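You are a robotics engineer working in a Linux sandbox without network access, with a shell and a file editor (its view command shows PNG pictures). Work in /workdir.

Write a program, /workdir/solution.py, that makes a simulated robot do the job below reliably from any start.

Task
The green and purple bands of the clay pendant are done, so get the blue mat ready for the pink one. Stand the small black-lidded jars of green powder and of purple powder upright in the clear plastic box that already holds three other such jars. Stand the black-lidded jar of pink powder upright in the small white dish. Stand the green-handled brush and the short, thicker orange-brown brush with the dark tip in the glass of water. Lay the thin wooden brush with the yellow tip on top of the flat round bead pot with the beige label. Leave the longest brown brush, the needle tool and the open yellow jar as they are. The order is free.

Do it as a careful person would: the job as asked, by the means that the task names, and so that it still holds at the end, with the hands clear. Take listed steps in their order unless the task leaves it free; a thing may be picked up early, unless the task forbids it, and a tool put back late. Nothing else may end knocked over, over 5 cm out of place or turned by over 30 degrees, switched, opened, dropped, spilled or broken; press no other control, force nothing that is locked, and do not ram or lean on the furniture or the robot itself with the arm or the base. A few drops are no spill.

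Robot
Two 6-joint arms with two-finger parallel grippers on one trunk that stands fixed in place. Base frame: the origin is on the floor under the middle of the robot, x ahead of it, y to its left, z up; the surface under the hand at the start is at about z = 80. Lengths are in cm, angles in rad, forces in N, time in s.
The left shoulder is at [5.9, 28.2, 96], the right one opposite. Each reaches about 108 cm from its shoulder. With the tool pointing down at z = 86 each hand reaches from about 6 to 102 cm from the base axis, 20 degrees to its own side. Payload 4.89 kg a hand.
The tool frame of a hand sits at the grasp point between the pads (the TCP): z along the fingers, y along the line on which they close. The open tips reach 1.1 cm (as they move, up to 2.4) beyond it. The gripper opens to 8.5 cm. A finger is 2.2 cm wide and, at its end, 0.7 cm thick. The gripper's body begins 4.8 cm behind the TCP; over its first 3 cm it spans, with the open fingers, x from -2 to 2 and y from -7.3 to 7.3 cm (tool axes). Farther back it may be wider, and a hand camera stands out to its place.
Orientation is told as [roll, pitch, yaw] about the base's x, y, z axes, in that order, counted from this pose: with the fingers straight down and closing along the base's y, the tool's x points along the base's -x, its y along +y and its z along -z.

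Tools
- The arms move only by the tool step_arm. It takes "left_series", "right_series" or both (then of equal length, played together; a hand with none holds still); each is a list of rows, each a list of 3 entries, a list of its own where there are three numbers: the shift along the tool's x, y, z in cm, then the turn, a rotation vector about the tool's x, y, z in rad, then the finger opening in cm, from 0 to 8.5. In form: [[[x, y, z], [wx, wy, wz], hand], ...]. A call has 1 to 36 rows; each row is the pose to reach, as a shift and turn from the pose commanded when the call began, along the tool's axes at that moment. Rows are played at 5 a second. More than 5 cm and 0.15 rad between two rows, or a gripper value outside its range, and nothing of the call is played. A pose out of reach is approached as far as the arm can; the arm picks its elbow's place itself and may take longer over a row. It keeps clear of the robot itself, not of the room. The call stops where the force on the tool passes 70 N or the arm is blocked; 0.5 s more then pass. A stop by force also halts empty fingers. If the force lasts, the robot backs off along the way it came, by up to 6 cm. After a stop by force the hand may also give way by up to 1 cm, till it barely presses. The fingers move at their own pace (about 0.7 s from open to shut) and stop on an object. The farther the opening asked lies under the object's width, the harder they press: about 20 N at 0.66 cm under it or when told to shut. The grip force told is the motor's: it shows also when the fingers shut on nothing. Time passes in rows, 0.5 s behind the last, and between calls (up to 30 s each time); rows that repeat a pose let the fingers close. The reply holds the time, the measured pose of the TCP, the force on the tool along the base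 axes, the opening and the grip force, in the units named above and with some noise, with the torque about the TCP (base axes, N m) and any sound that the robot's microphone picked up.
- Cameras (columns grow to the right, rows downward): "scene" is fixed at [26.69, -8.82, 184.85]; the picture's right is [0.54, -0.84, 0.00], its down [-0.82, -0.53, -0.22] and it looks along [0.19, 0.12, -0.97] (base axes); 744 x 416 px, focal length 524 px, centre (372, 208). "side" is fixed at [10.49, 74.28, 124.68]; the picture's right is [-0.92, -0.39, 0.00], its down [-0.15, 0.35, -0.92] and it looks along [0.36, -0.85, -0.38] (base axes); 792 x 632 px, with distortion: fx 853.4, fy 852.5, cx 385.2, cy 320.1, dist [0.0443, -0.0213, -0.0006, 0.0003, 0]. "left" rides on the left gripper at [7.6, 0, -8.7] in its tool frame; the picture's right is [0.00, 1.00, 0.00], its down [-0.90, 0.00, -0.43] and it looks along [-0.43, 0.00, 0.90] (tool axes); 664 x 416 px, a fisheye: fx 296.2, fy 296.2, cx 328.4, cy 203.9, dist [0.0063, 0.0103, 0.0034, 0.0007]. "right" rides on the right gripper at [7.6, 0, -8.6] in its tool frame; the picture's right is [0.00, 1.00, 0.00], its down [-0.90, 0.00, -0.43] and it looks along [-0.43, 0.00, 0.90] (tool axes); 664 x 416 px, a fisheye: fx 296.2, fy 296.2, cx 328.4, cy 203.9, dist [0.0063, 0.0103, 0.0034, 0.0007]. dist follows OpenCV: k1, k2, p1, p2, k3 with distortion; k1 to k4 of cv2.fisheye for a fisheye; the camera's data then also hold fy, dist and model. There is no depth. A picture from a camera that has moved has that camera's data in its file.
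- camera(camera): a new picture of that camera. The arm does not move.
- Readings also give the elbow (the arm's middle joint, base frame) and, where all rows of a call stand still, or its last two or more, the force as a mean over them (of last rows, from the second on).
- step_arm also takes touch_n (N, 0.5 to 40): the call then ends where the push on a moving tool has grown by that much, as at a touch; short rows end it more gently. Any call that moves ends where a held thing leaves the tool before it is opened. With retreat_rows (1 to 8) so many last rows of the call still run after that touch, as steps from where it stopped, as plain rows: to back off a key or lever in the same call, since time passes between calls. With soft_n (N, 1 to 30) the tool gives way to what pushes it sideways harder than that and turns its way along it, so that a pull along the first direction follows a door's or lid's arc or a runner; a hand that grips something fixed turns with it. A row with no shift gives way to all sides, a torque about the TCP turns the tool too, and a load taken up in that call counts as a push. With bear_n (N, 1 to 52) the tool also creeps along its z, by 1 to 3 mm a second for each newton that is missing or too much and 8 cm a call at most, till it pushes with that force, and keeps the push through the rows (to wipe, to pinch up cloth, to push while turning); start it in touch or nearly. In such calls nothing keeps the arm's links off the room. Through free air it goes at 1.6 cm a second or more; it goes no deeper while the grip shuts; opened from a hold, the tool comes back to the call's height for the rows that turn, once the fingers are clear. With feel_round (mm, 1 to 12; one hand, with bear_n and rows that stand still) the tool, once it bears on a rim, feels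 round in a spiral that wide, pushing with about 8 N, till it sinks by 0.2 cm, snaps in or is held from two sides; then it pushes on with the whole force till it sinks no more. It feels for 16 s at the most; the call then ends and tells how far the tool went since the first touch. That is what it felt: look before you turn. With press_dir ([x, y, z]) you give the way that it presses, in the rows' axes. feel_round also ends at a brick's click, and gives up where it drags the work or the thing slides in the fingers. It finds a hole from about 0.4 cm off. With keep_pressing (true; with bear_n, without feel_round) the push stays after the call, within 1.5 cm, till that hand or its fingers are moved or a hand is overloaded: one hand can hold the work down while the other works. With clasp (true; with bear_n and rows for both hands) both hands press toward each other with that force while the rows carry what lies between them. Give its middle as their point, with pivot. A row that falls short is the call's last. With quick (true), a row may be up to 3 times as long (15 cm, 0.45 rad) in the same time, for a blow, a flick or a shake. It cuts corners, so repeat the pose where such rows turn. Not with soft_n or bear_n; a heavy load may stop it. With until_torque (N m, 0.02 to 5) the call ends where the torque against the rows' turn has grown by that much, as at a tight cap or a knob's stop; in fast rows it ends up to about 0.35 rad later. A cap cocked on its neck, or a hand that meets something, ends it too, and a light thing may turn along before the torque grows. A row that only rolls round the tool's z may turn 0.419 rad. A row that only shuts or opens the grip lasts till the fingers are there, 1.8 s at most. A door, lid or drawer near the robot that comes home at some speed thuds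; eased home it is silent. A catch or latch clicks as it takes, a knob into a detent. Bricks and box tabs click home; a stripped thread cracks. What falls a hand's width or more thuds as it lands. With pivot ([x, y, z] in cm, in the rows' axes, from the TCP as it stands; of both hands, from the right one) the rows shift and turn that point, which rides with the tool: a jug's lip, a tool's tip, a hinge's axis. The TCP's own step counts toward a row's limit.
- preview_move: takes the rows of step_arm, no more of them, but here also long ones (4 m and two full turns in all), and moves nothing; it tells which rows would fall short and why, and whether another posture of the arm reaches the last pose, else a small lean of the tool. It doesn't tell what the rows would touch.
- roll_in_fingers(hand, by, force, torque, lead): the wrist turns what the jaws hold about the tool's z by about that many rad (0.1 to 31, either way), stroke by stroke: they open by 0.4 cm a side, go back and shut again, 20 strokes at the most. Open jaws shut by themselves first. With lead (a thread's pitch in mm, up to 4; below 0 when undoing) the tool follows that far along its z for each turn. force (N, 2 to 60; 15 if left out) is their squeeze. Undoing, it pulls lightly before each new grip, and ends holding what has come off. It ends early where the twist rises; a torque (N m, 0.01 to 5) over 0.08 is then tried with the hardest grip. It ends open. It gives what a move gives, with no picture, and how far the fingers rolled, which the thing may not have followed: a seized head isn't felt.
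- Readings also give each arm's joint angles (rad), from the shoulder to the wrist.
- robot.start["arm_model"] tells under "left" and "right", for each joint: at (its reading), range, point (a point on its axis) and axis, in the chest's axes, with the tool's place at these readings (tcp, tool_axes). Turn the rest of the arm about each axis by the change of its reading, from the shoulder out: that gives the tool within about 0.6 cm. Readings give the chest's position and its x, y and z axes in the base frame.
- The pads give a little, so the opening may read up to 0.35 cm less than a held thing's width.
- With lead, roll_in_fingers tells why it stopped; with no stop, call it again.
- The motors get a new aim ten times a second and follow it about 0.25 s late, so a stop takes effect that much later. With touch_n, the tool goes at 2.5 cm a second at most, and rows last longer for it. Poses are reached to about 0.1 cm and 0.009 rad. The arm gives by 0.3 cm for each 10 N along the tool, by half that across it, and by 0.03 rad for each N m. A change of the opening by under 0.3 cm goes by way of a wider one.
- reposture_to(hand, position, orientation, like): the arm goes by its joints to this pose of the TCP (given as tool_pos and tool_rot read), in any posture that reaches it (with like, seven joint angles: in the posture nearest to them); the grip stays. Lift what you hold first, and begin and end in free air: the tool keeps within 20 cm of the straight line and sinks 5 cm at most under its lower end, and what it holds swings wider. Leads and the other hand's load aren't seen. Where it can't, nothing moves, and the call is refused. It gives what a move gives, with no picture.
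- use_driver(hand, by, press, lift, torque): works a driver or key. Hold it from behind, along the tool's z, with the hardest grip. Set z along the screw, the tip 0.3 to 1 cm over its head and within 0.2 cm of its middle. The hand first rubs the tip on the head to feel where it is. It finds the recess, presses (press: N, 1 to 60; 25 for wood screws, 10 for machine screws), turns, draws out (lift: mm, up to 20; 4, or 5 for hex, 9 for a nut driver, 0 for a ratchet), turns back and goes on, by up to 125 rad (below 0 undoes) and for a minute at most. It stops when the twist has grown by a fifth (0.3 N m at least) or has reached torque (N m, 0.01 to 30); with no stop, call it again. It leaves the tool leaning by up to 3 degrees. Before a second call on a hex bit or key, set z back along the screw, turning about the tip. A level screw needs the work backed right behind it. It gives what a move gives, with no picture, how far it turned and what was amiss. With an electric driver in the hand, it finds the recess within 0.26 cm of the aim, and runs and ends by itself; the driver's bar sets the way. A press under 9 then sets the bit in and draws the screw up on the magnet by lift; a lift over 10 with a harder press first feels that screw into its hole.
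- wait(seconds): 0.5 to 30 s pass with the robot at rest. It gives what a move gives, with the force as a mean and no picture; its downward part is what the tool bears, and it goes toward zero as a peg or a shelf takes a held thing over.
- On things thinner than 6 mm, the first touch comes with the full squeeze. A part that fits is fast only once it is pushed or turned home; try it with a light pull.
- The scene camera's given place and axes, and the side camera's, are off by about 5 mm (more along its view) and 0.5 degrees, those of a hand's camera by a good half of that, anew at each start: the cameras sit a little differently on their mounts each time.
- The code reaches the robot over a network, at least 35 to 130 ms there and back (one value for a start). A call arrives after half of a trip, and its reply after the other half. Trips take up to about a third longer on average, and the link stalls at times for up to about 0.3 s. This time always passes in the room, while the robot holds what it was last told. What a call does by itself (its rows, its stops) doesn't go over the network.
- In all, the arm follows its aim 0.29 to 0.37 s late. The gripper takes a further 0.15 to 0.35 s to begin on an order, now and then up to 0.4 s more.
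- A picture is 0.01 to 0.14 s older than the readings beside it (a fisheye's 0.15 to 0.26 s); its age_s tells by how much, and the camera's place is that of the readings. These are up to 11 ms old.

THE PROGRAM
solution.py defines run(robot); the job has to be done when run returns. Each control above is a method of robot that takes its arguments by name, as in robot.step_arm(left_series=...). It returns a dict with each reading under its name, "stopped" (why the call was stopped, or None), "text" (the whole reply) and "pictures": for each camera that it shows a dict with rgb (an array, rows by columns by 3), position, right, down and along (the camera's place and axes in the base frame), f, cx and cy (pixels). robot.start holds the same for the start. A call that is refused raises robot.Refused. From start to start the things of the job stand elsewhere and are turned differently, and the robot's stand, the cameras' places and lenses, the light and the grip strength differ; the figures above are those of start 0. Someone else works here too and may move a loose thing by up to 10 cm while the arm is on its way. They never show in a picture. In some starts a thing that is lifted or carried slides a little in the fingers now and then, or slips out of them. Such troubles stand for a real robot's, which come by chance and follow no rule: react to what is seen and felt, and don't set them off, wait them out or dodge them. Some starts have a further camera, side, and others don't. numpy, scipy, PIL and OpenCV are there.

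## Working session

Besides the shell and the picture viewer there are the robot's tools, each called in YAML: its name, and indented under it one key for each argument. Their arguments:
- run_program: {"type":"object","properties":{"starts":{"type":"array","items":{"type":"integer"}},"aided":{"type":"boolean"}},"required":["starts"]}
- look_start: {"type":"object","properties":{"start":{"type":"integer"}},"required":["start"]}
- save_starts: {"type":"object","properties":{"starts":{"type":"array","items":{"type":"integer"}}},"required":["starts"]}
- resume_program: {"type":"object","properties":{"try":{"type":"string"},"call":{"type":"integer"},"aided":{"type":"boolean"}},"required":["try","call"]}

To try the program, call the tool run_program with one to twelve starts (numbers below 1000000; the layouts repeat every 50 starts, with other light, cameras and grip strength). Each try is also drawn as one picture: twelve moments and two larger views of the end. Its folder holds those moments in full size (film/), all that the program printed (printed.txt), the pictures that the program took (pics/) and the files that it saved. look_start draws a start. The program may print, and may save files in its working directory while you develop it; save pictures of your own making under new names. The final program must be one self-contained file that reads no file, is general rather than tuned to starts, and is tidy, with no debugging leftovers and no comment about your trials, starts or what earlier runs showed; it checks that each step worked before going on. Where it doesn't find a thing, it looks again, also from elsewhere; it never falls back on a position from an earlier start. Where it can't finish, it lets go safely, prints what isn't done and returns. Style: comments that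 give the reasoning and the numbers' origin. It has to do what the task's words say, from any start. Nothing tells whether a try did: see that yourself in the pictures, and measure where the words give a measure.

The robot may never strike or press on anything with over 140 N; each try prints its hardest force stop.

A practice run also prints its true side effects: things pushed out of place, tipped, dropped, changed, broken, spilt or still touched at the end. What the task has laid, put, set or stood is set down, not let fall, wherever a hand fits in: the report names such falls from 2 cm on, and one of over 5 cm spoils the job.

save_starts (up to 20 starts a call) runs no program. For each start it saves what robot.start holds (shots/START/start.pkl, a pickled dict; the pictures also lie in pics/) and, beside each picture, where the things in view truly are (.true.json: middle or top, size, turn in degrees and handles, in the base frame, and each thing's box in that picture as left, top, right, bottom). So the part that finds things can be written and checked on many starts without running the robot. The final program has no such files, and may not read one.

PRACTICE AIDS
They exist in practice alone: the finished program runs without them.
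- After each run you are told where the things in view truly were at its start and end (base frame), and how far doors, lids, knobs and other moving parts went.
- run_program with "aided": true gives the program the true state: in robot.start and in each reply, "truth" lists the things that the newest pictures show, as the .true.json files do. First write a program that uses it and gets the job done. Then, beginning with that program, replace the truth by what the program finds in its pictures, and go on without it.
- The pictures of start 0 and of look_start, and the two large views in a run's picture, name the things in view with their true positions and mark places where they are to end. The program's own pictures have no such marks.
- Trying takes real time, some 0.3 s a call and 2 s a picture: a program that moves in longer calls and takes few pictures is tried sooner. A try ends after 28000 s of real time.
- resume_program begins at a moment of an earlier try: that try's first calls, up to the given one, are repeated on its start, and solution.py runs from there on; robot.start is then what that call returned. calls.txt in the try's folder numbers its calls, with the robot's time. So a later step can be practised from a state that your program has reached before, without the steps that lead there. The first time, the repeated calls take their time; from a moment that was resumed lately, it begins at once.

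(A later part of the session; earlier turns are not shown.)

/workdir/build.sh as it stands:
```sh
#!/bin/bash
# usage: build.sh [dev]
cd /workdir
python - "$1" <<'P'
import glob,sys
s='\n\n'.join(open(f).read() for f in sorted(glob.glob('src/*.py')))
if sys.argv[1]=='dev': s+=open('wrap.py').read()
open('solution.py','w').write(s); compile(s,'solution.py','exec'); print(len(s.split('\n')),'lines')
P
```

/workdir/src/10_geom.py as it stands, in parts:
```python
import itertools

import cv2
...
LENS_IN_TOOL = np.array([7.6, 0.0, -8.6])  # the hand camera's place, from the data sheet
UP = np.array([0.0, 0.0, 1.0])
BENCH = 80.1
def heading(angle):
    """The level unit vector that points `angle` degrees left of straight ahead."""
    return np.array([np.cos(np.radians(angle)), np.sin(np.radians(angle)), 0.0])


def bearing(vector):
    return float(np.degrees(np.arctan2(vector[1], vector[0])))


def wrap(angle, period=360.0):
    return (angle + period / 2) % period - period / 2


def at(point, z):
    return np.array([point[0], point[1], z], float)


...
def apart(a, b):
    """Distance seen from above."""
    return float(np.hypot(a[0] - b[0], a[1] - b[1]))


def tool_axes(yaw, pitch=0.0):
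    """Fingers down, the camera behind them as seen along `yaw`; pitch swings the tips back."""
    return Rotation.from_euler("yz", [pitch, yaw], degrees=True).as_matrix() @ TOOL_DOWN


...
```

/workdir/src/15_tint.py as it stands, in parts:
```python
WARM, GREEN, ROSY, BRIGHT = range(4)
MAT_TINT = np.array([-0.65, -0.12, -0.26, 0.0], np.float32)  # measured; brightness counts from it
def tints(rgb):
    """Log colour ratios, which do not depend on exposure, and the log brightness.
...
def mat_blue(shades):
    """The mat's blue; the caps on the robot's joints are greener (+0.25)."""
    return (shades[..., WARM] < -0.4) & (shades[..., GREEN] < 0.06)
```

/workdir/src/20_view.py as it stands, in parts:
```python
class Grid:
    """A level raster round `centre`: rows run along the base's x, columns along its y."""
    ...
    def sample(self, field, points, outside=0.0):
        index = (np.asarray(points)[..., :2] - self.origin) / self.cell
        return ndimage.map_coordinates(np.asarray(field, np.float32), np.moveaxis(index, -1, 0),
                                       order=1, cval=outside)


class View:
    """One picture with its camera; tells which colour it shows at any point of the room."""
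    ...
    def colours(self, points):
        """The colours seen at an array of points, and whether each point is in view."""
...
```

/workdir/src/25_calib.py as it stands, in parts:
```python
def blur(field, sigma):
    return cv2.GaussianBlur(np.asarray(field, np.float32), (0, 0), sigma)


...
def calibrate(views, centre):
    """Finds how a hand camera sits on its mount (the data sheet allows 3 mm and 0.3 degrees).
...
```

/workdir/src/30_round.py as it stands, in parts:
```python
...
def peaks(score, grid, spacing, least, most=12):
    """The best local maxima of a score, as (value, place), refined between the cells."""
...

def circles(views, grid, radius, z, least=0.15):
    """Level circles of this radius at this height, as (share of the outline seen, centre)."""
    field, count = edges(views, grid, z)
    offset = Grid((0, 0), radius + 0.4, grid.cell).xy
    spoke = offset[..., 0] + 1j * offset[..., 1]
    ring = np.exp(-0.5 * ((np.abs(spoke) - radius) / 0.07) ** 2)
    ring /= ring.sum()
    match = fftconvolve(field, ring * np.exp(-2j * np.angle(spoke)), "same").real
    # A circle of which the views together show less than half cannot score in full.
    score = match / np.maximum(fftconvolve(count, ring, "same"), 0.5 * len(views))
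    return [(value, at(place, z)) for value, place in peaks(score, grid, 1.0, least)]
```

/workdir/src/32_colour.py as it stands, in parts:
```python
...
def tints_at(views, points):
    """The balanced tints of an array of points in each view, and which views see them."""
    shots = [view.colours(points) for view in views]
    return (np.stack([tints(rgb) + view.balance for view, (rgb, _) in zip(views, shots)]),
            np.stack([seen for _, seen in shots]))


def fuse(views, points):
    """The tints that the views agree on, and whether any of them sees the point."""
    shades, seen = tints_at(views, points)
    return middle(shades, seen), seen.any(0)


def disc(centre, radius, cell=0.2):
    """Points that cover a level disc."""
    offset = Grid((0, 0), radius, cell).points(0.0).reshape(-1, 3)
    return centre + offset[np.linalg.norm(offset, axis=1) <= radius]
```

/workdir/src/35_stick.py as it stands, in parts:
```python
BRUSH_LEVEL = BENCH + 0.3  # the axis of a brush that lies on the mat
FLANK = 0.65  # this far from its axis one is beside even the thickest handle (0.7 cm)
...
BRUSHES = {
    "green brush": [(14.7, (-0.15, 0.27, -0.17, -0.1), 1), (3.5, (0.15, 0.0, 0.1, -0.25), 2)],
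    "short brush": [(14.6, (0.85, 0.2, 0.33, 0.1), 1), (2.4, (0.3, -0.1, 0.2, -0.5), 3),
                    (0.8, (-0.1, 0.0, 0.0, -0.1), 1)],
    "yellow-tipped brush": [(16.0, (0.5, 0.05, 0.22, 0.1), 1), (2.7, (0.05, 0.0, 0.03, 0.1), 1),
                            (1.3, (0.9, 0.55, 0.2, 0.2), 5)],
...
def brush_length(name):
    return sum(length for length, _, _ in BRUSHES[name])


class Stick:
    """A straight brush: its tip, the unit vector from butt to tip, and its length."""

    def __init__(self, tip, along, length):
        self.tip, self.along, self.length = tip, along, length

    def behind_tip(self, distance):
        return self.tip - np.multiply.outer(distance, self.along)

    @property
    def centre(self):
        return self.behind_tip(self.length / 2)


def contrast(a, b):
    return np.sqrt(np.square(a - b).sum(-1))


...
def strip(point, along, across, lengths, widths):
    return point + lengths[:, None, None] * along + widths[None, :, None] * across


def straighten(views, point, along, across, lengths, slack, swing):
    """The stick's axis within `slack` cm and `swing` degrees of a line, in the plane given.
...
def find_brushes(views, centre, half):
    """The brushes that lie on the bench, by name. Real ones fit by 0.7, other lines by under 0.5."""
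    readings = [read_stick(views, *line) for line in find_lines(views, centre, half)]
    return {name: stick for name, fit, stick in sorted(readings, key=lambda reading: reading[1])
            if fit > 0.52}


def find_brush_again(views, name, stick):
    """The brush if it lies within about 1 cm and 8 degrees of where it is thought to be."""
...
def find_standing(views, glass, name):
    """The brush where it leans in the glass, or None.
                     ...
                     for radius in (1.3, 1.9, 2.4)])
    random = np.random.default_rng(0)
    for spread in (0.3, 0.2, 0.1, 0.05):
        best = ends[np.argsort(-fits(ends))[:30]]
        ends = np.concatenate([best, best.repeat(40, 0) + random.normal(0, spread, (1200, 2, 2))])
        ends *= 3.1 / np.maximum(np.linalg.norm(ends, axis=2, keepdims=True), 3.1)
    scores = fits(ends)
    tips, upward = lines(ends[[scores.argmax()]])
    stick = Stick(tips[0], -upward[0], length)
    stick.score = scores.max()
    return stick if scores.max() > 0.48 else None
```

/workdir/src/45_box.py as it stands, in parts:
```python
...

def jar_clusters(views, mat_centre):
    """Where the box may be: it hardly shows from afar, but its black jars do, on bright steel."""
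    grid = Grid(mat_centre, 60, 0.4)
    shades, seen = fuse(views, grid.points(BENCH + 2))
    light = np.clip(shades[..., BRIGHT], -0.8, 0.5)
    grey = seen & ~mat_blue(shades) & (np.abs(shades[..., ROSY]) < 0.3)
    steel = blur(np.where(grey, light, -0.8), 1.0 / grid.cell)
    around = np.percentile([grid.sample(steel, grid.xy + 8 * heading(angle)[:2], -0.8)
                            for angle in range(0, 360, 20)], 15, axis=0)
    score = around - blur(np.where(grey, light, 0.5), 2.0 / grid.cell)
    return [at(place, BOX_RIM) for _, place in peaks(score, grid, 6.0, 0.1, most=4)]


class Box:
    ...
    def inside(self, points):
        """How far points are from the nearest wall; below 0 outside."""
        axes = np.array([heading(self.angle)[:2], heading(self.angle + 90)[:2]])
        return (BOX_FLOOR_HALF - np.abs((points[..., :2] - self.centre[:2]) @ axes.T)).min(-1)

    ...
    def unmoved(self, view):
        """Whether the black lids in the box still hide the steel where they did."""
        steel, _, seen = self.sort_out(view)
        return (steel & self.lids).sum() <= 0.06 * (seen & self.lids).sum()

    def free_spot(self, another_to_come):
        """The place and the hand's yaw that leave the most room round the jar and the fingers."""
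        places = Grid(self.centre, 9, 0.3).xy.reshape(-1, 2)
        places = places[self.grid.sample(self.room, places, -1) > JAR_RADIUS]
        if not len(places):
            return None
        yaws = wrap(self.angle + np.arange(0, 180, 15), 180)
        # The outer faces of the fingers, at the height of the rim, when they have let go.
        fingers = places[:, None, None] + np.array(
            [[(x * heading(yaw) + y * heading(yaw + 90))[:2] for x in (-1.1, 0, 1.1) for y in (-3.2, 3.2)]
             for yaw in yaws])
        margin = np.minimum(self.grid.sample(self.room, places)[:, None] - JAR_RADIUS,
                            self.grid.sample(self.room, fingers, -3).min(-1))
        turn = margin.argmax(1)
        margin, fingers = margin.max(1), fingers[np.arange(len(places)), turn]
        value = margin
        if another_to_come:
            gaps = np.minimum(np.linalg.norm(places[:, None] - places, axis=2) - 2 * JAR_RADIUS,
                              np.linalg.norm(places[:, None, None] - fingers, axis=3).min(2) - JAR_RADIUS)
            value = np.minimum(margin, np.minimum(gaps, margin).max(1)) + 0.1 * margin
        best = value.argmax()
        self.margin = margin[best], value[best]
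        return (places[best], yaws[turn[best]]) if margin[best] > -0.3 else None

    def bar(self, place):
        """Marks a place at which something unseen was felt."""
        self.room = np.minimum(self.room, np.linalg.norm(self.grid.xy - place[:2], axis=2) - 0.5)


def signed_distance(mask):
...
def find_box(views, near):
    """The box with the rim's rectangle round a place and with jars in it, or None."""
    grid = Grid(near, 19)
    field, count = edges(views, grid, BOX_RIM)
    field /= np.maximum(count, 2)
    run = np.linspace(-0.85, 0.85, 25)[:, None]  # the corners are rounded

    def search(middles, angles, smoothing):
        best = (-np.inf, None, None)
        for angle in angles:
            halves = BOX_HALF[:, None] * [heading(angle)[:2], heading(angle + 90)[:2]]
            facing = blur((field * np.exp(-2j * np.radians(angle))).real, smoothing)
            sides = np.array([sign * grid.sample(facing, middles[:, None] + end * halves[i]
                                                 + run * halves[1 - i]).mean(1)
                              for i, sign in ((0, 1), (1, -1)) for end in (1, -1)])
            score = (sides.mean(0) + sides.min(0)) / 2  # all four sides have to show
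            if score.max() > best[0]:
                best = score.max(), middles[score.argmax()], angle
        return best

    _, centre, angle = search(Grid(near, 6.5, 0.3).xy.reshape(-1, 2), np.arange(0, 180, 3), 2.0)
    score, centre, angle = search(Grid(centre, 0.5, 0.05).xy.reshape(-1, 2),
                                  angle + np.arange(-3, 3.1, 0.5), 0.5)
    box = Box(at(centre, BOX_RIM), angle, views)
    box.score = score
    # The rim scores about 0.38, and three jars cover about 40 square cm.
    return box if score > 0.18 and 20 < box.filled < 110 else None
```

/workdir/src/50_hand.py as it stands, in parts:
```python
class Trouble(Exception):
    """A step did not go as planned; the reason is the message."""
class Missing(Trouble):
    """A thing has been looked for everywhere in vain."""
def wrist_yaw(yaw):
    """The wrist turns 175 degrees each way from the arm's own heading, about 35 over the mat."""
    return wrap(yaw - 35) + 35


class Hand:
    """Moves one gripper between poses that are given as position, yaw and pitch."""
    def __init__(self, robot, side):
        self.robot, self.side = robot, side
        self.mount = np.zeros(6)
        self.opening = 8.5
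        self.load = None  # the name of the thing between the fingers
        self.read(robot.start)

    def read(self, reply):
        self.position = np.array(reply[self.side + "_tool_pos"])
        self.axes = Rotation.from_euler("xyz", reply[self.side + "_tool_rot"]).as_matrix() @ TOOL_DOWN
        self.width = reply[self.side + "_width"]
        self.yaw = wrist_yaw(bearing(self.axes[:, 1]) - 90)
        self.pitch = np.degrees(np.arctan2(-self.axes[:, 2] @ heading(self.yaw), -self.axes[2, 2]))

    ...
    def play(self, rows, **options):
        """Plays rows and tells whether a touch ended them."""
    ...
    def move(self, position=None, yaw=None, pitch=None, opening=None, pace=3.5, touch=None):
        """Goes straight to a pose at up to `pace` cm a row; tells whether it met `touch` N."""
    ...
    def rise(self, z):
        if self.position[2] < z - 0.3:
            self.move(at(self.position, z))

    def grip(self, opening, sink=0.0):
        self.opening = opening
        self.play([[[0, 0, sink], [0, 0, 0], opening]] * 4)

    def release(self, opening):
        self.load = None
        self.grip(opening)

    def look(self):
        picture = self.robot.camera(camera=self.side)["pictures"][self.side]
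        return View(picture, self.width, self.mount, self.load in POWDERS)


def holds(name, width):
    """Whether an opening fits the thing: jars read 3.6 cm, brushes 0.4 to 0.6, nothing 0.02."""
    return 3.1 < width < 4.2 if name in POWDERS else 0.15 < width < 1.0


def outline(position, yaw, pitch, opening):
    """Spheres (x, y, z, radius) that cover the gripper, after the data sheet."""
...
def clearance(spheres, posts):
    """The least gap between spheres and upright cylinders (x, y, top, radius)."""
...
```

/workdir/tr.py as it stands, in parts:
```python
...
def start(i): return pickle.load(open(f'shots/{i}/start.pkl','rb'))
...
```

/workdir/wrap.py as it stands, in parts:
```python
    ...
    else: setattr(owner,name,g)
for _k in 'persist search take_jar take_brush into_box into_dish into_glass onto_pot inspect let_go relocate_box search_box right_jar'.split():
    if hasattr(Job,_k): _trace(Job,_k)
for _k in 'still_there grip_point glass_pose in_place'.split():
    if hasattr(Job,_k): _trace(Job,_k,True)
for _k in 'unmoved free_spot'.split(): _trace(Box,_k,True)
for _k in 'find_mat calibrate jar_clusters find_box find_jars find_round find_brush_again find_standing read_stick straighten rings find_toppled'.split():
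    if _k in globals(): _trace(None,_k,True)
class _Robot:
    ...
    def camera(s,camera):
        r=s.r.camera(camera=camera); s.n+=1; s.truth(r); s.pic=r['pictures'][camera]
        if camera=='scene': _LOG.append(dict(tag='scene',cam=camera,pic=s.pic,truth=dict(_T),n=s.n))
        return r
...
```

```bash
cd /workdir && cp -r src /tmp/src_v1 && cat > src/60_job.py <<'EOF'
# ------------------------------------------------------------------------------------------------
# The job

# What goes where. The jars go first, while nothing tall stands in the glass; the brush on the
# pot goes last, because it only rests there and the hand should not have to work beside it.
GOALS = {"green jar": "box", "purple jar": "box", "pink jar": "dish",
         "short brush": "glass", "green brush": "glass", "yellow-tipped brush": "bead pot"}

PARKED = {"left": (45, 58, 110), "right": (45, -50, 110)}  # beside the mat, out of the pictures
TRAVEL = BENCH + 16  # an empty hand's fingertips pass well over the glass at this height
JAR_GRIP = 0.9  # the TCP over a lid's top: the pads cover the lid and stay above the dish's rim
BRUSH_GRIP = 2.1  # the TCP over a brush's axis when the shut fingertips touch the mat
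STEEP = 66  # a brush goes into the glass at this slope; let go, it leans at about 52 degrees
ASTRAY = 1.2  # a ring farther than this from its known place means that the thing was moved


class Job:
    """The right hand does the work; the left one only lends its camera at the glass."""

    def __init__(self, robot):
        self.robot = robot
        self.hand, self.observer = Hand(robot, "right"), Hand(robot, "left")
        self.mat = None  # its corners
        self.box = None
        self.places = {}  # the rings of the round things
        self.lying, self.standing = {}, {}  # the brushes on the bench and in the glass
        self.views = []  # the latest views in which something was looked for
        self.looks = 0
        self.taken = None  # the position and yaw in which the load was gripped
        self.reach = None  # how far the tip of a held brush is from the fingers
        self.felt = []  # places in the box at which the load met something unseen
        self.put = {}  # where a jar or a brush's tip was set down, counted from its goal
        self.mishap = None  # where the hand was when the last step went wrong
        self.done = set()

    # Getting about

    def posts(self, without=None):
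        """What is known to stand up from the bench, as upright cylinders (x, y, top, radius)."""
        posts = [(*place, RINGS.get(name, RINGS["jar"]).radius + 0.1)
                 for name, place in self.places.items() if name != without]
        posts += [(*point, 0.5) for brush in self.standing.values()
                  for point in brush.behind_tip(np.arange(8.0, brush.length + 1)) + 0.5 * UP]
        return np.array(posts).reshape(-1, 4)

    def ceiling(self, start, end, reach):
        """The top of the tallest thing within `reach` of a straight way.

        It is never below the glass's rim, because someone may have moved the glass into the way.
        """
        way = np.linspace(start[:2], end[:2], 40)
        return max([RINGS["glass"].z]
                   + [top for x, y, top, radius in self.posts()
                      if np.linalg.norm(way - (x, y), axis=1).min() < radius + reach])

    def travel(self, position, yaw, pitch=0.0, opening=None):
        """Up, across and down. A load goes only as high as it must, in case it slips."""
        hand = self.hand
        if hand.load in POWDERS:  # it hangs 4.5 cm under the TCP; the fingers spread 4 cm a side
            level = self.ceiling(hand.position, position, 5.5) + 5.5
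        elif hand.load:  # a brush sweeps up to 13 cm round the TCP, and hangs 2.4 cm under it
            level = self.ceiling(hand.position, position, 14) + 4
        else:
            level = max(TRAVEL, self.ceiling(hand.position, position, 12) + 5)
        hand.rise(level)
        hand.move(at(position, max(level, position[2])), yaw, pitch, opening)
        if position[2] < level - 0.3:
            hand.move(position)

    def park(self, hand):
        if apart(hand.position, PARKED[hand.side]) > 2:
            hand.rise(BENCH + 24)  # the brushes stand 16 cm high in the glass
            hand.move(PARKED[hand.side], 0, 0)

    def roomy_yaw(self, position, opening, without):
        """The yaw that keeps the gripper clear of other things, by 2 cm if that can be had."""
        posts = self.posts(without)
        return max(range(-90, 91, 15), key=lambda yaw: (
            min(clearance(outline(position, yaw, 0, opening), posts), 2.0) - abs(yaw) / 300))

    # Looking

    def look_at(self, target, yaw, pitch):
        """A view of a place. An empty hand tilts, to see the jars' sides; a load stays level."""
        pitch, opening = (0, None) if self.hand.load else (pitch, 8.5)
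        level = max(TRAVEL, self.ceiling(target, target, 25) + 6)
        lens = tool_axes(yaw, pitch) @ LENS_IN_TOOL
        # The part of the picture that the fingers leave free is centred 13 degrees off their line.
        back = (level + lens[2] - BENCH) * np.tan(np.radians(13 - pitch))
        self.travel(at(target - back * heading(yaw) - lens, level), yaw, pitch, opening)
        return self.hand.look()

    def sides(self):
        """Three yaws to look from. They change from look to look, and so do glare and cover."""
        self.looks += 1
        yaws = np.array([-85, 0, 85]) + (0, 25, -25)[self.looks % 3]
        return yaws if self.hand.yaw < 0 else yaws[::-1]

    def look_round(self, target):
        self.views = [self.look_at(target, yaw, -8) for yaw in self.sides()]
        return self.views

    def survey(self):
        """Looks at both halves of the mat from three sides, each at another tilt."""
        corners = self.mat
        length = max(corners[1] - corners[0], corners[2] - corners[1], key=np.linalg.norm)
        halves = sorted((corners.mean(0) + end * 0.22 * length for end in (-1, 1)),
                        key=lambda half: apart(half, self.hand.position))
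        self.views = [self.look_at(half, yaw, pitch)
                      for half, pitches in zip(halves, ((-12, 20, 2), (20, -12, 2)))
                      for yaw, pitch in zip(self.sides(), pitches)]
        return self.views

    def scene(self):
        return View(self.robot.camera(camera="scene")["pictures"]["scene"])

    def accounted_for(self, lid):
        """Whether a lid is that of a jar in the box or the dish, or of one whose place is known."""
        known = [name for name in POWDERS if name in self.places]
        known += ["dish"] * ("pink jar" in self.done and "dish" in self.places)
        return (any(apart(lid, self.places[name]) < 2 for name in known)
                or self.box is not None and self.box.inside(lid) > 0)

    def recognise(self, views, names, centre=None):
        """Finds the named things within 15 cm of `centre`, or else on and round the mat."""
        half = 15
        if centre is None:
            centre, half = self.mat.mean(0), np.ptp(self.mat[:, :2], axis=0) / 2 + 9
        found = {name: find_round(views, name, centre, half) for name in names if name in RINGS}
        found = {name: place for name, place in found.items() if place is not None}
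        if set(names) & set(POWDERS):
            lids = [lid for lid in find_lids(views, centre, half) if not self.accounted_for(lid)]
            wanting = [name for name in POWDERS if name not in {*self.places, *self.done}]
            found.update(name_jars(views, lids, wanting))
        self.places.update(found)
        if set(names) & set(BRUSHES):
            brushes = {name: brush for name, brush in find_brushes(views, centre, half).items()
                       if name in names}
            self.lying.update(brushes)
            found.update(brushes)
        return all(name in found for name in names)

    def search(self, name, near):
        """Finds a thing anew: round the place given, if any, and then twice over the whole mat."""
        self.places.pop(name, None)
        self.lying.pop(name, None)
        if near is not None and self.recognise(self.look_round(near), [name], near):
            return
        if not any(self.recognise(self.survey(), [name]) for _ in range(2)):
            raise Missing(f"the {name} is not to be seen")

    def box_among(self, guesses):
        for guess in guesses:
            self.box = find_box(self.look_round(guess), guess)
            if self.box is not None:
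                return True
        return False

    def search_box(self, near):
        """Finds the box anew: at the place given, close by it, and then all round the mat."""
        if near is not None and (self.box_among([near])
                                 or self.box_among(jar_clusters(self.views, near, 16))):
            return
        views = self.survey() + [self.scene()]
        if not self.box_among(jar_clusters(views, self.mat.mean(0), 60)):
            raise Missing("the box is not to be seen")

    def where(self, goal):
        if goal == "box":
            return None if self.box is None else self.box.centre
        return self.places.get(goal)

    def locate(self, goal):
        """Finds a goal anew, and tells whether it is still where it was."""
        before = self.where(goal)
        if goal == "box":
            self.search_box(before)
        else:
            self.search(goal, before)
        return before is not None and apart(before, self.where(goal)) < 0.5

    def get_bearings(self):
        """Finds the mat, sets the hand camera right on it, and finds everything else."""
        views = [View(self.robot.start["pictures"][hand.side], hand.width)
                 for hand in (self.hand, self.observer)]
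        self.park(self.observer)
        self.park(self.hand)
        scene = self.scene()
        self.mat = find_mat(views + [scene])
        if self.mat is None:  # then the hand camera sweeps all that is within easy reach
            for ahead, aside in itertools.product((45, 70), (-30, 0, 30)):
                self.hand.move((ahead, aside, BENCH + 32), 0, 0)
                views.append(self.hand.look())
            self.mat = find_mat(views)
        if self.mat is None:
            raise Missing("the blue mat is not to be seen")
        views = self.survey()
        self.hand.mount = calibrate(views, self.mat.mean(0))
        self.box_among(jar_clusters(views + [scene], self.mat.mean(0), 60))
        self.recognise(views, [*GOALS, "dish", "glass", "bead pot"])

    def ring_under_hand(self, kind, place):
        """A round thing's ring if the hand camera shows it at its known place, or None."""
        return next((ring for ring in rings([self.hand.look()], kind, place, ASTRAY + 1.5)
                     if apart(ring, place) < ASTRAY), None)

    # Taking

    def descend(self, position):
        """Goes down through what should be free air, feeling for anything that is not."""
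        if self.hand.move(position, pace=1.0, touch=5):
            raise Trouble("something is in the way of the fingers")

    def grasp(self, name, opening):
        self.taken = self.hand.position, self.hand.yaw
        self.hand.grip(opening)
        if not holds(name, self.hand.width):
            raise Trouble(f"the fingers missed the {name}")
        self.hand.load = name

    def take_jar(self, name):
        """Grips a jar by its lid, from above, with 1 cm to spare on each side."""
        lid = self.places[name]
        self.travel(lid + 6.5 * UP, self.roomy_yaw(lid + JAR_GRIP * UP, 5.5, name), opening=5.5)
        lid = self.ring_under_hand("jar", lid)
        if lid is None:
            raise Trouble(f"the {name} is no longer where it was")
        self.hand.move(lid + 4.0 * UP)
        self.descend(lid + JAR_GRIP * UP)
        self.grasp(name, 2.5)  # over 0.66 cm under its width gives the full 20 N
        del self.places[name]

    def grip_point(self, view, brush, wanted):
        """How far behind the tip to grip: near `wanted`, with bare mat under both fingertips."""
        across, posts = np.cross(UP, brush.along), self.posts()
        # The fingertips' footprints, on either side of the brush, at an opening of 1.8 cm.
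        footprint = np.linspace(-1.3, 1.3, 14), np.r_[-1.9:-0.75:0.2, 0.9:2.0:0.2]

        def worth(distance):
            point = brush.behind_tip(distance)
            shades, seen = fuse([view], strip(at(point, BENCH), brush.along, across, *footprint))
            bare = (mat_blue(shades) | ~seen).mean()
            gap = clearance(outline(point + BRUSH_GRIP * UP, bearing(brush.along), 0, 1.8), posts)
            return 5 * bare + min(gap, 1.0) - 0.1 * abs(distance - wanted)

        return max(wanted + np.arange(-1.5, 1.6, 0.5), key=worth)

    def take_brush(self, name):
        """Grips a brush with the camera on the side of its butt, so that the tip can point down."""
        hand, brush = self.hand, self.lying[name]
        # For the glass, 11.5 cm from the tip keeps the fingers over the rim, 7 cm above its floor.
        wanted = 11.5 if GOALS[name] == "glass" else brush.length / 2
        self.travel(at(brush.behind_tip(wanted), BENCH + 10.5), wrist_yaw(bearing(brush.along)),
                    opening=5)
        view = hand.look()
        brush = find_brush_again([view], name, brush)
        if brush is None:
            raise Trouble(f"the {name} is no longer where it was")
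        self.reach = self.grip_point(view, brush, wanted)
        point = brush.behind_tip(self.reach)
        # The brushes lie close together, so the fingers open by no more than 1.8 cm.
        hand.move(point + 6.5 * UP, wrist_yaw(bearing(brush.along)), opening=1.8)
        self.descend(point + (BRUSH_GRIP + 0.6) * UP)
        # So thin a thing is only held well with the fingertips right down on the mat.
        hand.move(point + (BRUSH_GRIP - 0.5) * UP, pace=0.3, touch=4)
        self.grasp(name, 0.0)
        del self.lying[name]
        self.standing.pop(name, None)
        # The glass widens upward, so an end that lies close to it is first drawn away.
        if "glass" in self.places:
            for end, way in ((brush.tip, -1), (brush.behind_tip(brush.length), 1)):
                short = RINGS["glass"].radius + 1.3 - apart(end, self.places["glass"])
                if short > 0:
                    hand.move(hand.position + way * short * brush.along + 0.3 * UP, pace=1.0)

    def fetch(self, name):
        """Takes a thing, after finding it anew if the last step went wrong."""
        goal = GOALS[name]
        if self.mishap is not None or name not in {*self.places, *self.lying}:
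            self.search(name, self.mishap)
        # The brush will overhang the pot, so a fresh look has to show what is round that.
        if self.where(goal) is None or goal == "bead pot":
            self.locate(goal)
        (self.take_jar if name in POWDERS else self.take_brush)(name)

    # Setting down. Each way first checks from above that the goal has not been moved, unless
    # it is `confirmed`: a look from three sides has just shown it in the same place.

    def lower_onto(self, position):
        """Lowers the load till it is borne; False if that happens over 1.3 cm too early."""
        if self.hand.move(position + 1.3 * UP, pace=1.0, touch=3):
            return False
        self.hand.move(position - 0.8 * UP, pace=0.3, touch=2.5)
        return True

    def check_goal(self, goal, confirmed):
        ring = self.ring_under_hand(goal, self.places[goal])
        if ring is not None:
            self.places[goal] = ring
        elif not confirmed:
            raise Trouble(f"the {goal} does not show under the hand")
        return self.places[goal]

    def into_box(self, name, confirmed):
        more_to_come = any(goal == "box" and other not in {name, *self.done}
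                           for other, goal in GOALS.items())
        spot = self.box.free_spot(more_to_come, self.felt)
        if spot is None:
            raise Trouble(f"the box has no room for the {name}")
        place = at(spot[0], BENCH + JAR_HEIGHT + JAR_GRIP)
        self.travel(place + 6.5 * UP, spot[1])
        if not (confirmed or self.box.unmoved(self.hand.look())):
            raise Trouble("the box does not show under the hand")
        self.put[name] = place - self.box.centre
        if not self.lower_onto(place):
            self.felt.append(place)
            raise Trouble(f"the {name} does not get down into the box")
        self.hand.release(4.4)  # 0.4 cm a side frees the jar and needs little room

    def into_dish(self, name, confirmed):
        place = at(self.places["dish"], DISH_FLOOR + JAR_HEIGHT + JAR_GRIP)
        yaw = self.roomy_yaw(place, 4.4, "dish")
        # From 3 cm beyond the dish, the jar in the hand hides little of its rim.
        self.travel(at(place + 3 * heading(yaw), BENCH + 11), yaw)
        place = at(self.check_goal("dish", confirmed), place[2])
        self.hand.move(place + 4.5 * UP)
        if not self.lower_onto(place):
            raise Trouble(f"the {name} does not get down into the dish")
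        self.hand.release(4.4)

    def pot_yaw(self, pot):
        """The brush overhangs the pot by 7 cm at each end; this yaw puts those over bare mat."""
        grid = Grid(pot, 12, 0.2)
        shades, seen = fuse(self.views, grid.points(BENCH + 1))
        taken = seen & ~mat_blue(shades) & (np.linalg.norm(grid.xy - pot[:2], axis=2) > 4)
        room = np.minimum(ndimage.distance_transform_edt(~taken) * grid.cell, 1.5)
        ends, posts = np.r_[-10.5:-4:0.5, 4.5:11:0.5][:, None], self.posts(without="bead pot")

        def worth(yaw):
            points = pot + ends * heading(yaw) + BRUSH_RADIUS * UP
            gap = min(clearance(np.insert(points, 3, BRUSH_RADIUS, 1), posts),
                      clearance(outline(pot + 2.4 * UP, yaw, 0, 2), posts), 1.0)
            return grid.sample(room, points).mean() + gap - abs(yaw - self.hand.yaw) / 1000

        return max(range(-85, 130, 5), key=worth)

    def onto_pot(self, name, confirmed):
        """Lays the brush with its middle on the pot's middle, where it cannot tip off."""
        self.travel(at(self.places["bead pot"], BENCH + 11), self.hand.yaw)
        pot = self.check_goal("bead pot", confirmed)
        yaw = self.pot_yaw(pot)
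        self.put[name] = brush_length(name) / 2 * heading(yaw) + BRUSH_RADIUS * UP
        place = pot + self.put[name] - self.reach * heading(yaw) + BRUSH_GRIP * UP
        self.travel(place + 3 * UP, yaw)
        if not self.lower_onto(place):
            raise Trouble(f"the {name} does not get down onto the pot")
        self.hand.release(2.0)

    def glass_pose(self, glass):
        """The yaw and the tip's place on the floor that keep brush and hand clear of the rest."""
        posts = self.posts(without="glass")
        posts = posts[posts[:, 3] > 0.5]  # the standing brushes are reckoned with as slanted rods
        rods = [point for brush in self.standing.values()
                for point in brush.behind_tip(np.arange(0, brush.length, 0.3))]

        def worth(pose):
            yaw, tip = pose
            axes = tool_axes(yaw, STEEP)
            spheres = outline(tip - axes @ (-self.reach, 0, BRUSH_GRIP), yaw, STEEP, 2.5)
            gap = min(clearance(spheres, posts), 0.7)
            if rods:
                shaft = tip + np.arange(0, 18, 0.3)[:, None] * axes[:, 0]
                spheres = np.vstack([spheres, np.insert(shaft, 3, BRUSH_RADIUS, 1)])
                gaps = np.linalg.norm(spheres[:, None, :3] - rods, axis=2) - spheres[:, 3:]
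                gap = min(gap, gaps.min() - BRUSH_RADIUS)
            # Leaning toward the robot, the handles are out of the way of the rest of the job.
            return gap - abs(yaw) / 200 - 0.1 * apart(tip, glass)

        # With its tip 1.3 cm beyond the middle, the brush nearly leans on the near rim already.
        floor = at(glass, GLASS_FLOOR + 0.2)
        return max(((yaw, floor + 1.3 * heading(yaw) + aside * heading(yaw + 90))
                    for yaw in range(-40, 41, 10) for aside in np.arange(-1.2, 1.3, 0.3)),
                   key=worth)

    def tip_in_hand(self, view):
        """From the TCP to the held brush's tip, after a view from the side: it may have swung."""
        hand = self.hand
        point, along = hand.position + BRUSH_GRIP * hand.axes[:, 2], -hand.axes[:, 0]
        free = np.r_[-5.5:-2:0.2, 2:8.5:0.2]  # what the fingers leave to be seen of it
        plain, *axis = straighten([view], point, along, hand.axes[:, 2], free, 0.8, 30)
        if plain > 0.35:  # half of what a brush gives
            point, along = axis
        return point + self.reach * along - hand.position

    def into_glass(self, name, confirmed):
        """Tilts the brush tip down and lowers it to the glass's floor before letting go."""
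        hand, glass = self.hand, self.places["glass"]
        yaw, floor = self.glass_pose(glass)
        axes = tool_axes(yaw, STEEP)
        to_tip = axes @ (-self.reach, 0, BRUSH_GRIP)
        # Counted from the rim's middle: the tip enters from 2.5 cm above, and moves along to its
        # place on the way down.
        floor = floor - glass
        entry = floor @ axes[:, 1] * axes[:, 1] + 2.5 * UP
        self.travel(at(glass + heading(yaw), (glass + entry - to_tip)[2]), yaw)
        # The tilted hand hides the glass from its own camera, so the other hand watches from the
        # side, far enough off (30 cm) to see both the glass and the whole brush.
        lens = at(glass + 30 * heading(yaw + 90) - 3 * heading(yaw), BENCH + 33)
        self.observer.move(lens - tool_axes(yaw - 90, -42) @ LENS_IN_TOOL, yaw - 90, -42)
        before = self.observer.look()
        glass = self.check_goal("glass", confirmed)
        hand.move(glass + entry - to_tip, yaw, STEEP)
        to_tip = self.tip_in_hand(self.observer.look())
        hand.move(glass + entry - to_tip)
        if not hand.move(glass + floor - to_tip + 1.2 * UP, pace=1.0, touch=2):
            hand.move(glass + floor - to_tip - 2.0 * UP, pace=0.3, touch=2)
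        if (hand.position + to_tip)[2] > (GLASS_FLOOR + glass[2]) / 2:
            raise Trouble(f"the {name} does not get down into the glass")
        if not confirmed and glass_moved(before, self.observer.look(), glass):
            raise Trouble("the glass is no longer where it was")
        hand.release(2.5)
        # Until it has been seen there, the brush is taken to have settled against the rim.
        self.standing[name] = Stick(glass + floor + 1.2 * heading(yaw), -tool_axes(yaw, 55)[:, 0],
                                    brush_length(name))
        hand.move(hand.position - 6 * hand.axes[:, 2])
        self.back_off()

    def deliver(self, name):
        """Sets the load down; where that fails, keeps it, finds the goal anew and tries again."""
        goal, confirmed, self.felt = GOALS[name], False, []
        set_down = {"box": self.into_box, "dish": self.into_dish, "glass": self.into_glass,
                    "bead pot": self.onto_pot}[goal]
        for _ in range(3):
            try:
                return set_down(name, confirmed)
            except Trouble as trouble:
                if not self.hand.load:
                    raise
                print(f"Trying again: {trouble}.")
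                self.back_off()
                confirmed = self.locate(goal)
        return set_down(name, confirmed)

    # Checking

    def in_place(self, name):
        """Whether the latest views show a thing where it belongs."""
        goal, views = GOALS[name], self.views
        place = self.where(goal)
        if goal == "dish":  # the dish's floor leaves a jar 1 cm of play
            return any(apart(lid, place) < 1.6 for lid in find_lids(views, place, 3, DISH_FLOOR))
        if goal == "glass":
            brush = find_standing(views, place, name)
            if brush is not None:
                self.standing[name] = brush
            return brush is not None
        if name not in self.put:
            return False
        put = place + self.put[name]
        if goal == "box":  # no other jar's middle can be as near as one radius
            return any(apart(lid, put) < JAR_RADIUS and self.box.inside(lid) > 1.0
                       for lid in find_lids(views, place, 9))
        brush = find_brush_again(views, name,
                                 Stick(put, heading(bearing(put - place)), brush_length(name)))
        return brush is not None and apart(brush.centre, place) < RINGS[goal].radius - 1

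    def inspect(self, goal, expected):
        """Looks at a goal from three sides, and from three more if an expected thing is amiss."""
        expected = {name for name in expected if GOALS[name] == goal}
        self.done -= expected
        for _ in range(2):
            if not expected <= self.done:
                self.locate(goal)
                self.done |= {name for name in expected - self.done if self.in_place(name)}

    # Carrying on through trouble

    def back_off(self):
        """Brings the hand straight up into free air, with its fingers down."""
        self.park(self.observer)
        if self.hand.pitch > 45:  # at the glass; the brush has to be out before the hand turns
            self.hand.rise(BENCH + 23)
            self.hand.move(pitch=0)
        self.hand.rise(BENCH + 13)

    def let_go(self):
        """Sets whatever is between the fingers back down where it was taken, and backs off."""
        hand = self.hand
        if hand.pressing:
            position, yaw = self.taken
            if np.linalg.norm(hand.position - position) > 1:
                self.back_off()
                self.travel(position + 4 * UP, yaw)
                self.lower_onto(position)
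            hand.release(min(hand.width + 1.0, 8.5))
        self.back_off()

    def attempt(self, step, *arguments):
        """Takes a step. If that goes wrong: says why, frees the hand, and returns the trouble."""
        troubles = Trouble, self.robot.Refused
        try:
            return step(*arguments)
        except troubles as trouble:
            print(f"Trouble: {trouble}.")
            self.mishap = at(self.hand.position, BENCH)
            for _ in range(2):  # the load may slip on its way back, too
                with contextlib.suppress(*troubles):
                    self.let_go()
                    break
            return trouble

    def carry_out(self, name):
        self.fetch(name)
        self.deliver(name)
        self.mishap = at(self.hand.position, BENCH)  # where to look if it does not show in place

    def persist(self, name):
        """Works on one thing until the pictures show it in place, or nothing shows it at all."""
        goal, self.mishap = GOALS[name], None
        for _ in range(5):
            if isinstance(self.attempt(self.carry_out, name), Missing):
                return
            # What slipped over its goal may have come down in the right place.
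            if self.where(goal) is not None and apart(self.mishap, self.where(goal)) < 10:
                self.attempt(self.inspect, goal, {name, *self.done})
            if name in self.done:
                return

    def work(self):
        """Does the steps in turn, and looks at all goals again: later work may undo earlier."""
        for _ in range(3):
            for name in GOALS:
                if name not in self.done:
                    self.persist(name)
            for goal in reversed(dict.fromkeys(GOALS.values())):
                self.attempt(self.inspect, goal, GOALS)
            if self.done == set(GOALS):
                return


def run(robot):
    job = Job(robot)
    if job.attempt(job.get_bearings) is None:
        job.work()
    job.attempt(job.park, job.hand)
    for name, goal in GOALS.items():
        if name not in job.done:
            print(f"Not done: the {name} is not at the {goal}.")
EOF
cat > src/40_things.py <<'EOF'
# ------------------------------------------------------------------------------------------------
# The mat and the round things. Their sizes and tints are measured in the hand camera's pictures.

JAR_RADIUS, JAR_HEIGHT = 1.8, 3.6
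GLASS_FLOOR, DISH_FLOOR = BENCH + 0.5, BENCH + 0.4

# The plainest circle of each round thing. `least` is the share of it that has to show; chance
# arcs in clutter come to about two thirds of that.
Ring = collections.namedtuple("Ring", "radius z least")
RINGS = {"jar": Ring(1.73, BENCH + JAR_HEIGHT, 0.3), "dish": Ring(3.6, BENCH + 2.7, 0.4),
         "glass": Ring(3.42, BENCH + 7.6, 0.27), "bead pot": Ring(3.0, BENCH + 1.45, 0.45)}

# The powders as they show through the side of a jar that stands on the mat (warm, green, rosy).
POWDERS = {"green jar": (0.07, 0.13, -0.03), "purple jar": (-0.04, -0.18, 0.07),
           "pink jar": (0.14, -0.22, 0.17)}


def find_mat(views):
    """The four corners of the largest patch of mat blue within the arms' reach, or None."""
    grid = Grid((60, 0), (50, 70), 0.4)
    shades, seen = tints_at(views, grid.points(BENCH))
    blue = ndimage.binary_opening((mat_blue(shades) & seen).any(0))
    patches, count = ndimage.label(ndimage.binary_closing(blue, iterations=4))
    if count == 0:
        return None
    cells = grid.xy[patches == 1 + np.bincount(patches.ravel())[1:].argmax()]
    rectangle = cv2.minAreaRect(cells.astype(np.float32))
    if min(rectangle[1]) < 15:  # the mat measures 27 by 43 cm
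        return None
    return np.array([at(corner, BENCH) for corner in cv2.boxPoints(rectangle)])


def rings(views, kind, centre, half, floor=BENCH):
    """The rings of one kind within `half` of a place, the plainest first."""
    radius, z, least = RINGS[kind]
    return circles(views, Grid(centre, np.add(half, radius)), radius, z + floor - BENCH, least)


def top_tints(views, centre, radius):
    """The tint of a level disc in each view that shows it."""
    shades, seen = tints_at(views, disc(centre, radius))
    return np.array([np.median(tint[shown], 0) for tint, shown in zip(shades, seen) if shown.any()]
                    or [MAT_TINT])


def find_lids(views, centre, half, floor=BENCH):
    """The black lids of upright jars."""
    def black(lid):
        # A lid can mirror the lamp, so its darkest view counts. The open yellow jar is warm (1.5).
        tops = top_tints(views, lid, 1.3)
        return tops[:, BRIGHT].min() < -0.25 and np.median(tops[:, WARM]) < 0.8

    return [lid for lid in rings(views, "jar", centre, half, floor) if black(lid)]


def powder_tint(views, lid):
    """The tint of the band 2 to 3 cm under a lid's top, from the views that see a jar's side."""
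    samples = []
    for view in views:
        sight = view.eye - lid
        if apart(view.eye, lid) > np.tan(np.radians(18)) * sight[2]:
            band = np.array([lid + 1.7 * heading(bearing(sight) + turn) - depth * UP
                             for turn in range(-40, 41, 8) for depth in np.arange(2, 2.95, 0.15)])
            shades, seen = tints_at([view], band)
            samples.extend(shades[seen])
    return np.median(samples, 0)[:3] if len(samples) > 40 else None


def name_jars(views, lids, names):
    """Shares the lids out among the names so that the powders fit best over all.

    The ground shows through a jar: off the mat its tint is off by 0.3, as much as the powders
    differ, and it is named by what the others leave. The yellow jar is off by 0.75.
    """
    jars = [(lid, tint) for lid in lids if (tint := powder_tint(views, lid)) is not None]
    misfit = np.array([[contrast(tint, POWDERS[name]) for name in names] for _, tint in jars])
    if not misfit.size:
        return {}
    return {names[column]: jars[row][0]
            for row, column in zip(*optimize.linear_sum_assignment(np.minimum(misfit, 0.55) ** 2))
            if misfit[row, column] < 0.55}


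def find_round(views, kind, centre, half):
    """The dish, the glass or the bead pot within `half` of a place, or None."""
    for place in rings(views, kind, centre, half):
        tint = np.median(top_tints(views, place, 2.4), 0)
        # The beige label comes to 0.67; the glitter pot and the dish to under 0.3.
        if kind != "bead pot" or tint[WARM] + tint[GREEN] > 0.45:
            return place
    return None


def glass_moved(before, after, glass):
    """Whether two views from one pose differ over the foot of the glass.

    A brush going in changes a twentieth of that patch; a shift by 1 cm changes a fifth.
    """
    patch = Grid(glass, 4.0).points(BENCH + 2)
    first, second = (blur(tints(view.colours(patch)[0])[..., :3], 2) for view in (before, after))
    return (contrast(first, second) > 0.25).mean() > 0.15
EOF
python - <<'P'
import re
def sub(p,*pairs):
    s=open(p).read()
    for a,b in pairs:
        assert a in s,(p,a); s=s.replace(a,b)
    open(p,'w').write(s)
sub('/workdir/src/10_geom.py',('import itertools\n','import collections\nimport contextlib\nimport itertools\n'))
sub('/workdir/src/30_round.py',('as (share of the outline seen, centre).','the plainest first.'),
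 ("def circles(views, grid, radius, z, least=0.15):","def circles(views, grid, radius, z, least):"),
 ("return [(value, at(place, z)) for value, place in peaks(score, grid, 1.0, least)]","return [at(place, z) for _, place in peaks(score, grid, 1.0, least)]"))
sub('/workdir/src/35_stick.py',("BRUSH_LEVEL = BENCH + 0.3  # the axis of a brush that lies on the mat","BRUSH_RADIUS = 0.3\nBRUSH_LEVEL = BENCH + BRUSH_RADIUS  # the axis of a brush that lies on the mat"),
 ("""    stick = Stick(tips[0], -upward[0], length)
    stick.score = scores.max()
    return stick if scores.max() > 0.48 else None""","""    # The brush itself fits by 0.7; the other brush, of another colour, by 0.3.
    return Stick(tips[0], -upward[0], length) if scores.max() > 0.48 else None"""))
sub('/workdir/src/45_box.py',("def jar_clusters(views, mat_centre):","def jar_clusters(views, centre, half):"),("Grid(mat_centre, 60, 0.4)","Grid(centre, half + 8, 0.4)"),
 ("def free_spot(self, another_to_come):","def free_spot(self, more_to_come, barred):"),("if another_to_come:","if more_to_come:"),
 ("""        places = Grid(self.centre, 9, 0.3).xy.reshape(-1, 2)
        places = places[self.grid.sample(self.room, places, -1) > JAR_RADIUS]""","""        room = self.room
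        for place in barred:
            room = np.minimum(room, np.linalg.norm(self.grid.xy - place[:2], axis=2) - 0.5)
        places = Grid(self.centre, 9, 0.3).xy.reshape(-1, 2)
        places = places[self.grid.sample(room, places, -1) > JAR_RADIUS]"""),
 ("self.grid.sample(self.room, places)[:, None]","self.grid.sample(room, places)[:, None]"),("self.grid.sample(self.room, fingers, -3)","self.grid.sample(room, fingers, -3)"),
 ("        self.margin = margin[best], value[best]\n",""),
 ('''
    def bar(self, place):
        """Marks a place at which something unseen was felt."""
        self.room = np.minimum(self.room, np.linalg.norm(self.grid.xy - place[:2], axis=2) - 0.5)
''',''),("    box.score = score\n",""))
sub('/workdir/src/50_hand.py',('''    def grip(self, opening, sink=0.0):
        self.opening = opening
        self.play([[[0, 0, sink], [0, 0, 0], opening]] * 4)
''','''    @property
    def pressing(self):
        return self.width > self.opening + 0.15

    def grip(self, opening):
        self.opening = opening
        self.play([[[0, 0, 0], [0, 0, 0], opening]] * 4)  # the fingers take 0.7 s, nearly 4 rows
'''),('''            self.load = None
            raise Trouble("it slipped out of the fingers")''','''            lost, self.load = self.load, None
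            raise Trouble(f"the {lost} slipped out of the fingers")'''))
s=open('/workdir/wrap.py').read()
s=s.replace("'persist search take_jar take_brush into_box into_dish into_glass onto_pot inspect let_go relocate_box search_box right_jar'","'persist search take_jar take_brush into_box into_dish into_glass onto_pot inspect let_go search_box box_among right_jar'")
s=s.replace("'still_there grip_point glass_pose in_place'","'ring_under_hand grip_point glass_pose in_place tip_in_hand pot_yaw'")
s=s.replace("find_box find_jars find_round","find_box name_jars glass_moved find_round")
open('/workdir/wrap.py','w').write(s)
P
python --version; ./build.sh dev
```

```text
Python 3.13.15
1449 lines
```

```bash
cd /workdir && cat > sub.py <<'P'
def sub(p,*pairs):
    p='/workdir/'+p; s=open(p).read()
    for a,b in pairs:
        assert s.count(a)==1,(p,a,s.count(a)); s=s.replace(a,b)
    open(p,'w').write(s)
P
python - <<'P'
from sub import sub
sub('src/50_hand.py',('''        self.opening = opening
        self.play([[[0, 0, 0], [0, 0, 0], opening]] * 4)  # the fingers take 0.7 s, nearly 4 rows
''','''        """The first row lasts till the fingers are there; the others let the grip settle."""
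        self.opening = opening
        self.play([[[0, 0, 0], [0, 0, 0], opening]] * 4)
'''))
sub('src/60_job.py',('''        goal = GOALS[name]
        if self.mishap is not None or''','''        goal, self.taken = GOALS[name], None
        if self.mishap is not None or'''),("        if hand.pressing:\n","        if hand.pressing and self.taken is not None:\n"),
("    if job.attempt(job.get_bearings) is None:\n","    if any(job.attempt(job.get_bearings) is None for _ in range(2)):\n"))
P
cat > build.sh <<'P'
#!/bin/bash
# usage: build.sh [dev [extra.py]]
cd /workdir
python - "$1" "$2" <<'Q'
import glob,sys
s='\n\n'.join(open(f).read() for f in sorted(glob.glob('src/*.py')))
if sys.argv[1]=='dev': s+=open('wrap.py').read()
if sys.argv[2]: s+=open(sys.argv[2]).read()
open('solution.py','w').write(s); compile(s,'solution.py','exec'); print(len(s.split('\n')),'lines')
Q
P
cat > inj1.py <<'P'

# wrong beliefs, to exercise the paths for moved things
_gb=Job.get_bearings
def _gb2(s):
    _gb(s)
    s.places['purple jar']=s.places['purple jar']+(-6,-7,0)
    s.places['dish']=s.places['dish']+(7,-6,0)
    s.places['glass']=s.places['glass']+(6,7,0)
    s.lying['green brush'].tip=s.lying['green brush'].tip+(5,7,0)
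    s.lying['short brush'].tip=s.lying['short brush'].tip+(-3,0,0)
    d=np.array([-7.,6.5,0]); b=s.box; b.centre=b.centre+d; b.grid=Grid(b.centre,11)
Job.get_bearings=_gb2
P
./build.sh dev inj1.py
```

```text
1462 lines
```

run_program:
  starts: [17]
  aided: true

```text
start 17: the program ran to its end; ended at 536 s after 264 calls; force stops 0; side effects: none; picture: runs/010_start17/film.png
truly, at the start (base frame, cm): green mica jar middle [60.0, -8.0, 81.8], turned 35.0 degrees; clear pigment box top [68.9, -25.6, 80.1], turned -116.0 degrees; purple mica jar middle [55.3, 24.9, 81.8], turned 92.0 degrees; pink mica jar middle [60.5, 18.1, 81.8], turned 28.0 degrees; mixing dish top [42.9, 22.7, 80.5], turned -92.0 degrees; thin paint brush middle [47.4, 6.7, 80.4], turned -69.0 degrees; water cup top [44.5, -6.9, 80.6], turned -90.0 degrees; round paint brush middle [41.2, 6.5, 80.4], turned 92.0 degrees; bead pot middle [57.2, 1.6, 80.7], turned 67.0 degrees; short paint brush middle [44.2, 4.5, 80.4], turned -79.0 degrees; purple mica jar lid middle [55.3, 24.9, 83.0], turned 92.0 degrees; pink mica jar lid middle [60.5, 18.1, 83.0], turned 28.0 degrees; mixing dish middle [42.9, 22.7, 81.5], turned -92.0 degrees; oval clay pendant middle [50.0, 17.3, 80.3], turned -60.0 degrees; paper scrap middle [48.7, 16.5, 80.3]; needle tool middle [56.8, 8.8, 80.5], turned -32.0 degrees
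truly, at the end (base frame, cm): green mica jar middle [72.6, -25.3, 81.8], turned 25.0 degrees; clear pigment box top [68.9, -25.6, 80.1], turned -116.0 degrees; purple mica jar middle [71.7, -21.1, 81.8], turned 157.0 degrees; pink mica jar middle [42.8, 22.8, 82.2], turned 28.0 degrees; mixing dish top [42.9, 22.7, 80.5], turned -92.0 degrees; thin paint brush middle [41.5, -7.5, 88.0], turned 2.0 degrees; water cup top [44.4, -6.9, 80.6], turned -88.0 degrees; round paint brush middle [57.2, 1.4, 81.8], turned 95.0 degrees; bead pot middle [57.2, 1.6, 80.7], turned 67.0 degrees; short paint brush middle [41.7, -6.8, 87.8], turned -1.0 degrees; glaze pot lid middle [58.0, -45.5, 84.3], turned 166.0 degrees; paper wipe middle [46.8, -52.8, 80.6]; clay scrap middle [54.0, -34.4, 84.6], turned 168.0 degrees; glaze pot middle [58.0, -45.5, 82.3], turned 166.0 degrees; clear plastic bag middle [53.8, -34.3, 84.5]; clay scrap middle [53.8, -34.6, 83.9], turned -124.0 degrees
Trying again: the box does not show under the hand.
Trouble: the purple jar is no longer where it was.
Trying again: the dish does not show under the hand.
Trouble: the short brush is no longer where it was.
Trying again: the glass does not show under the hand.
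Trouble: the green brush is no longer where it was.
```

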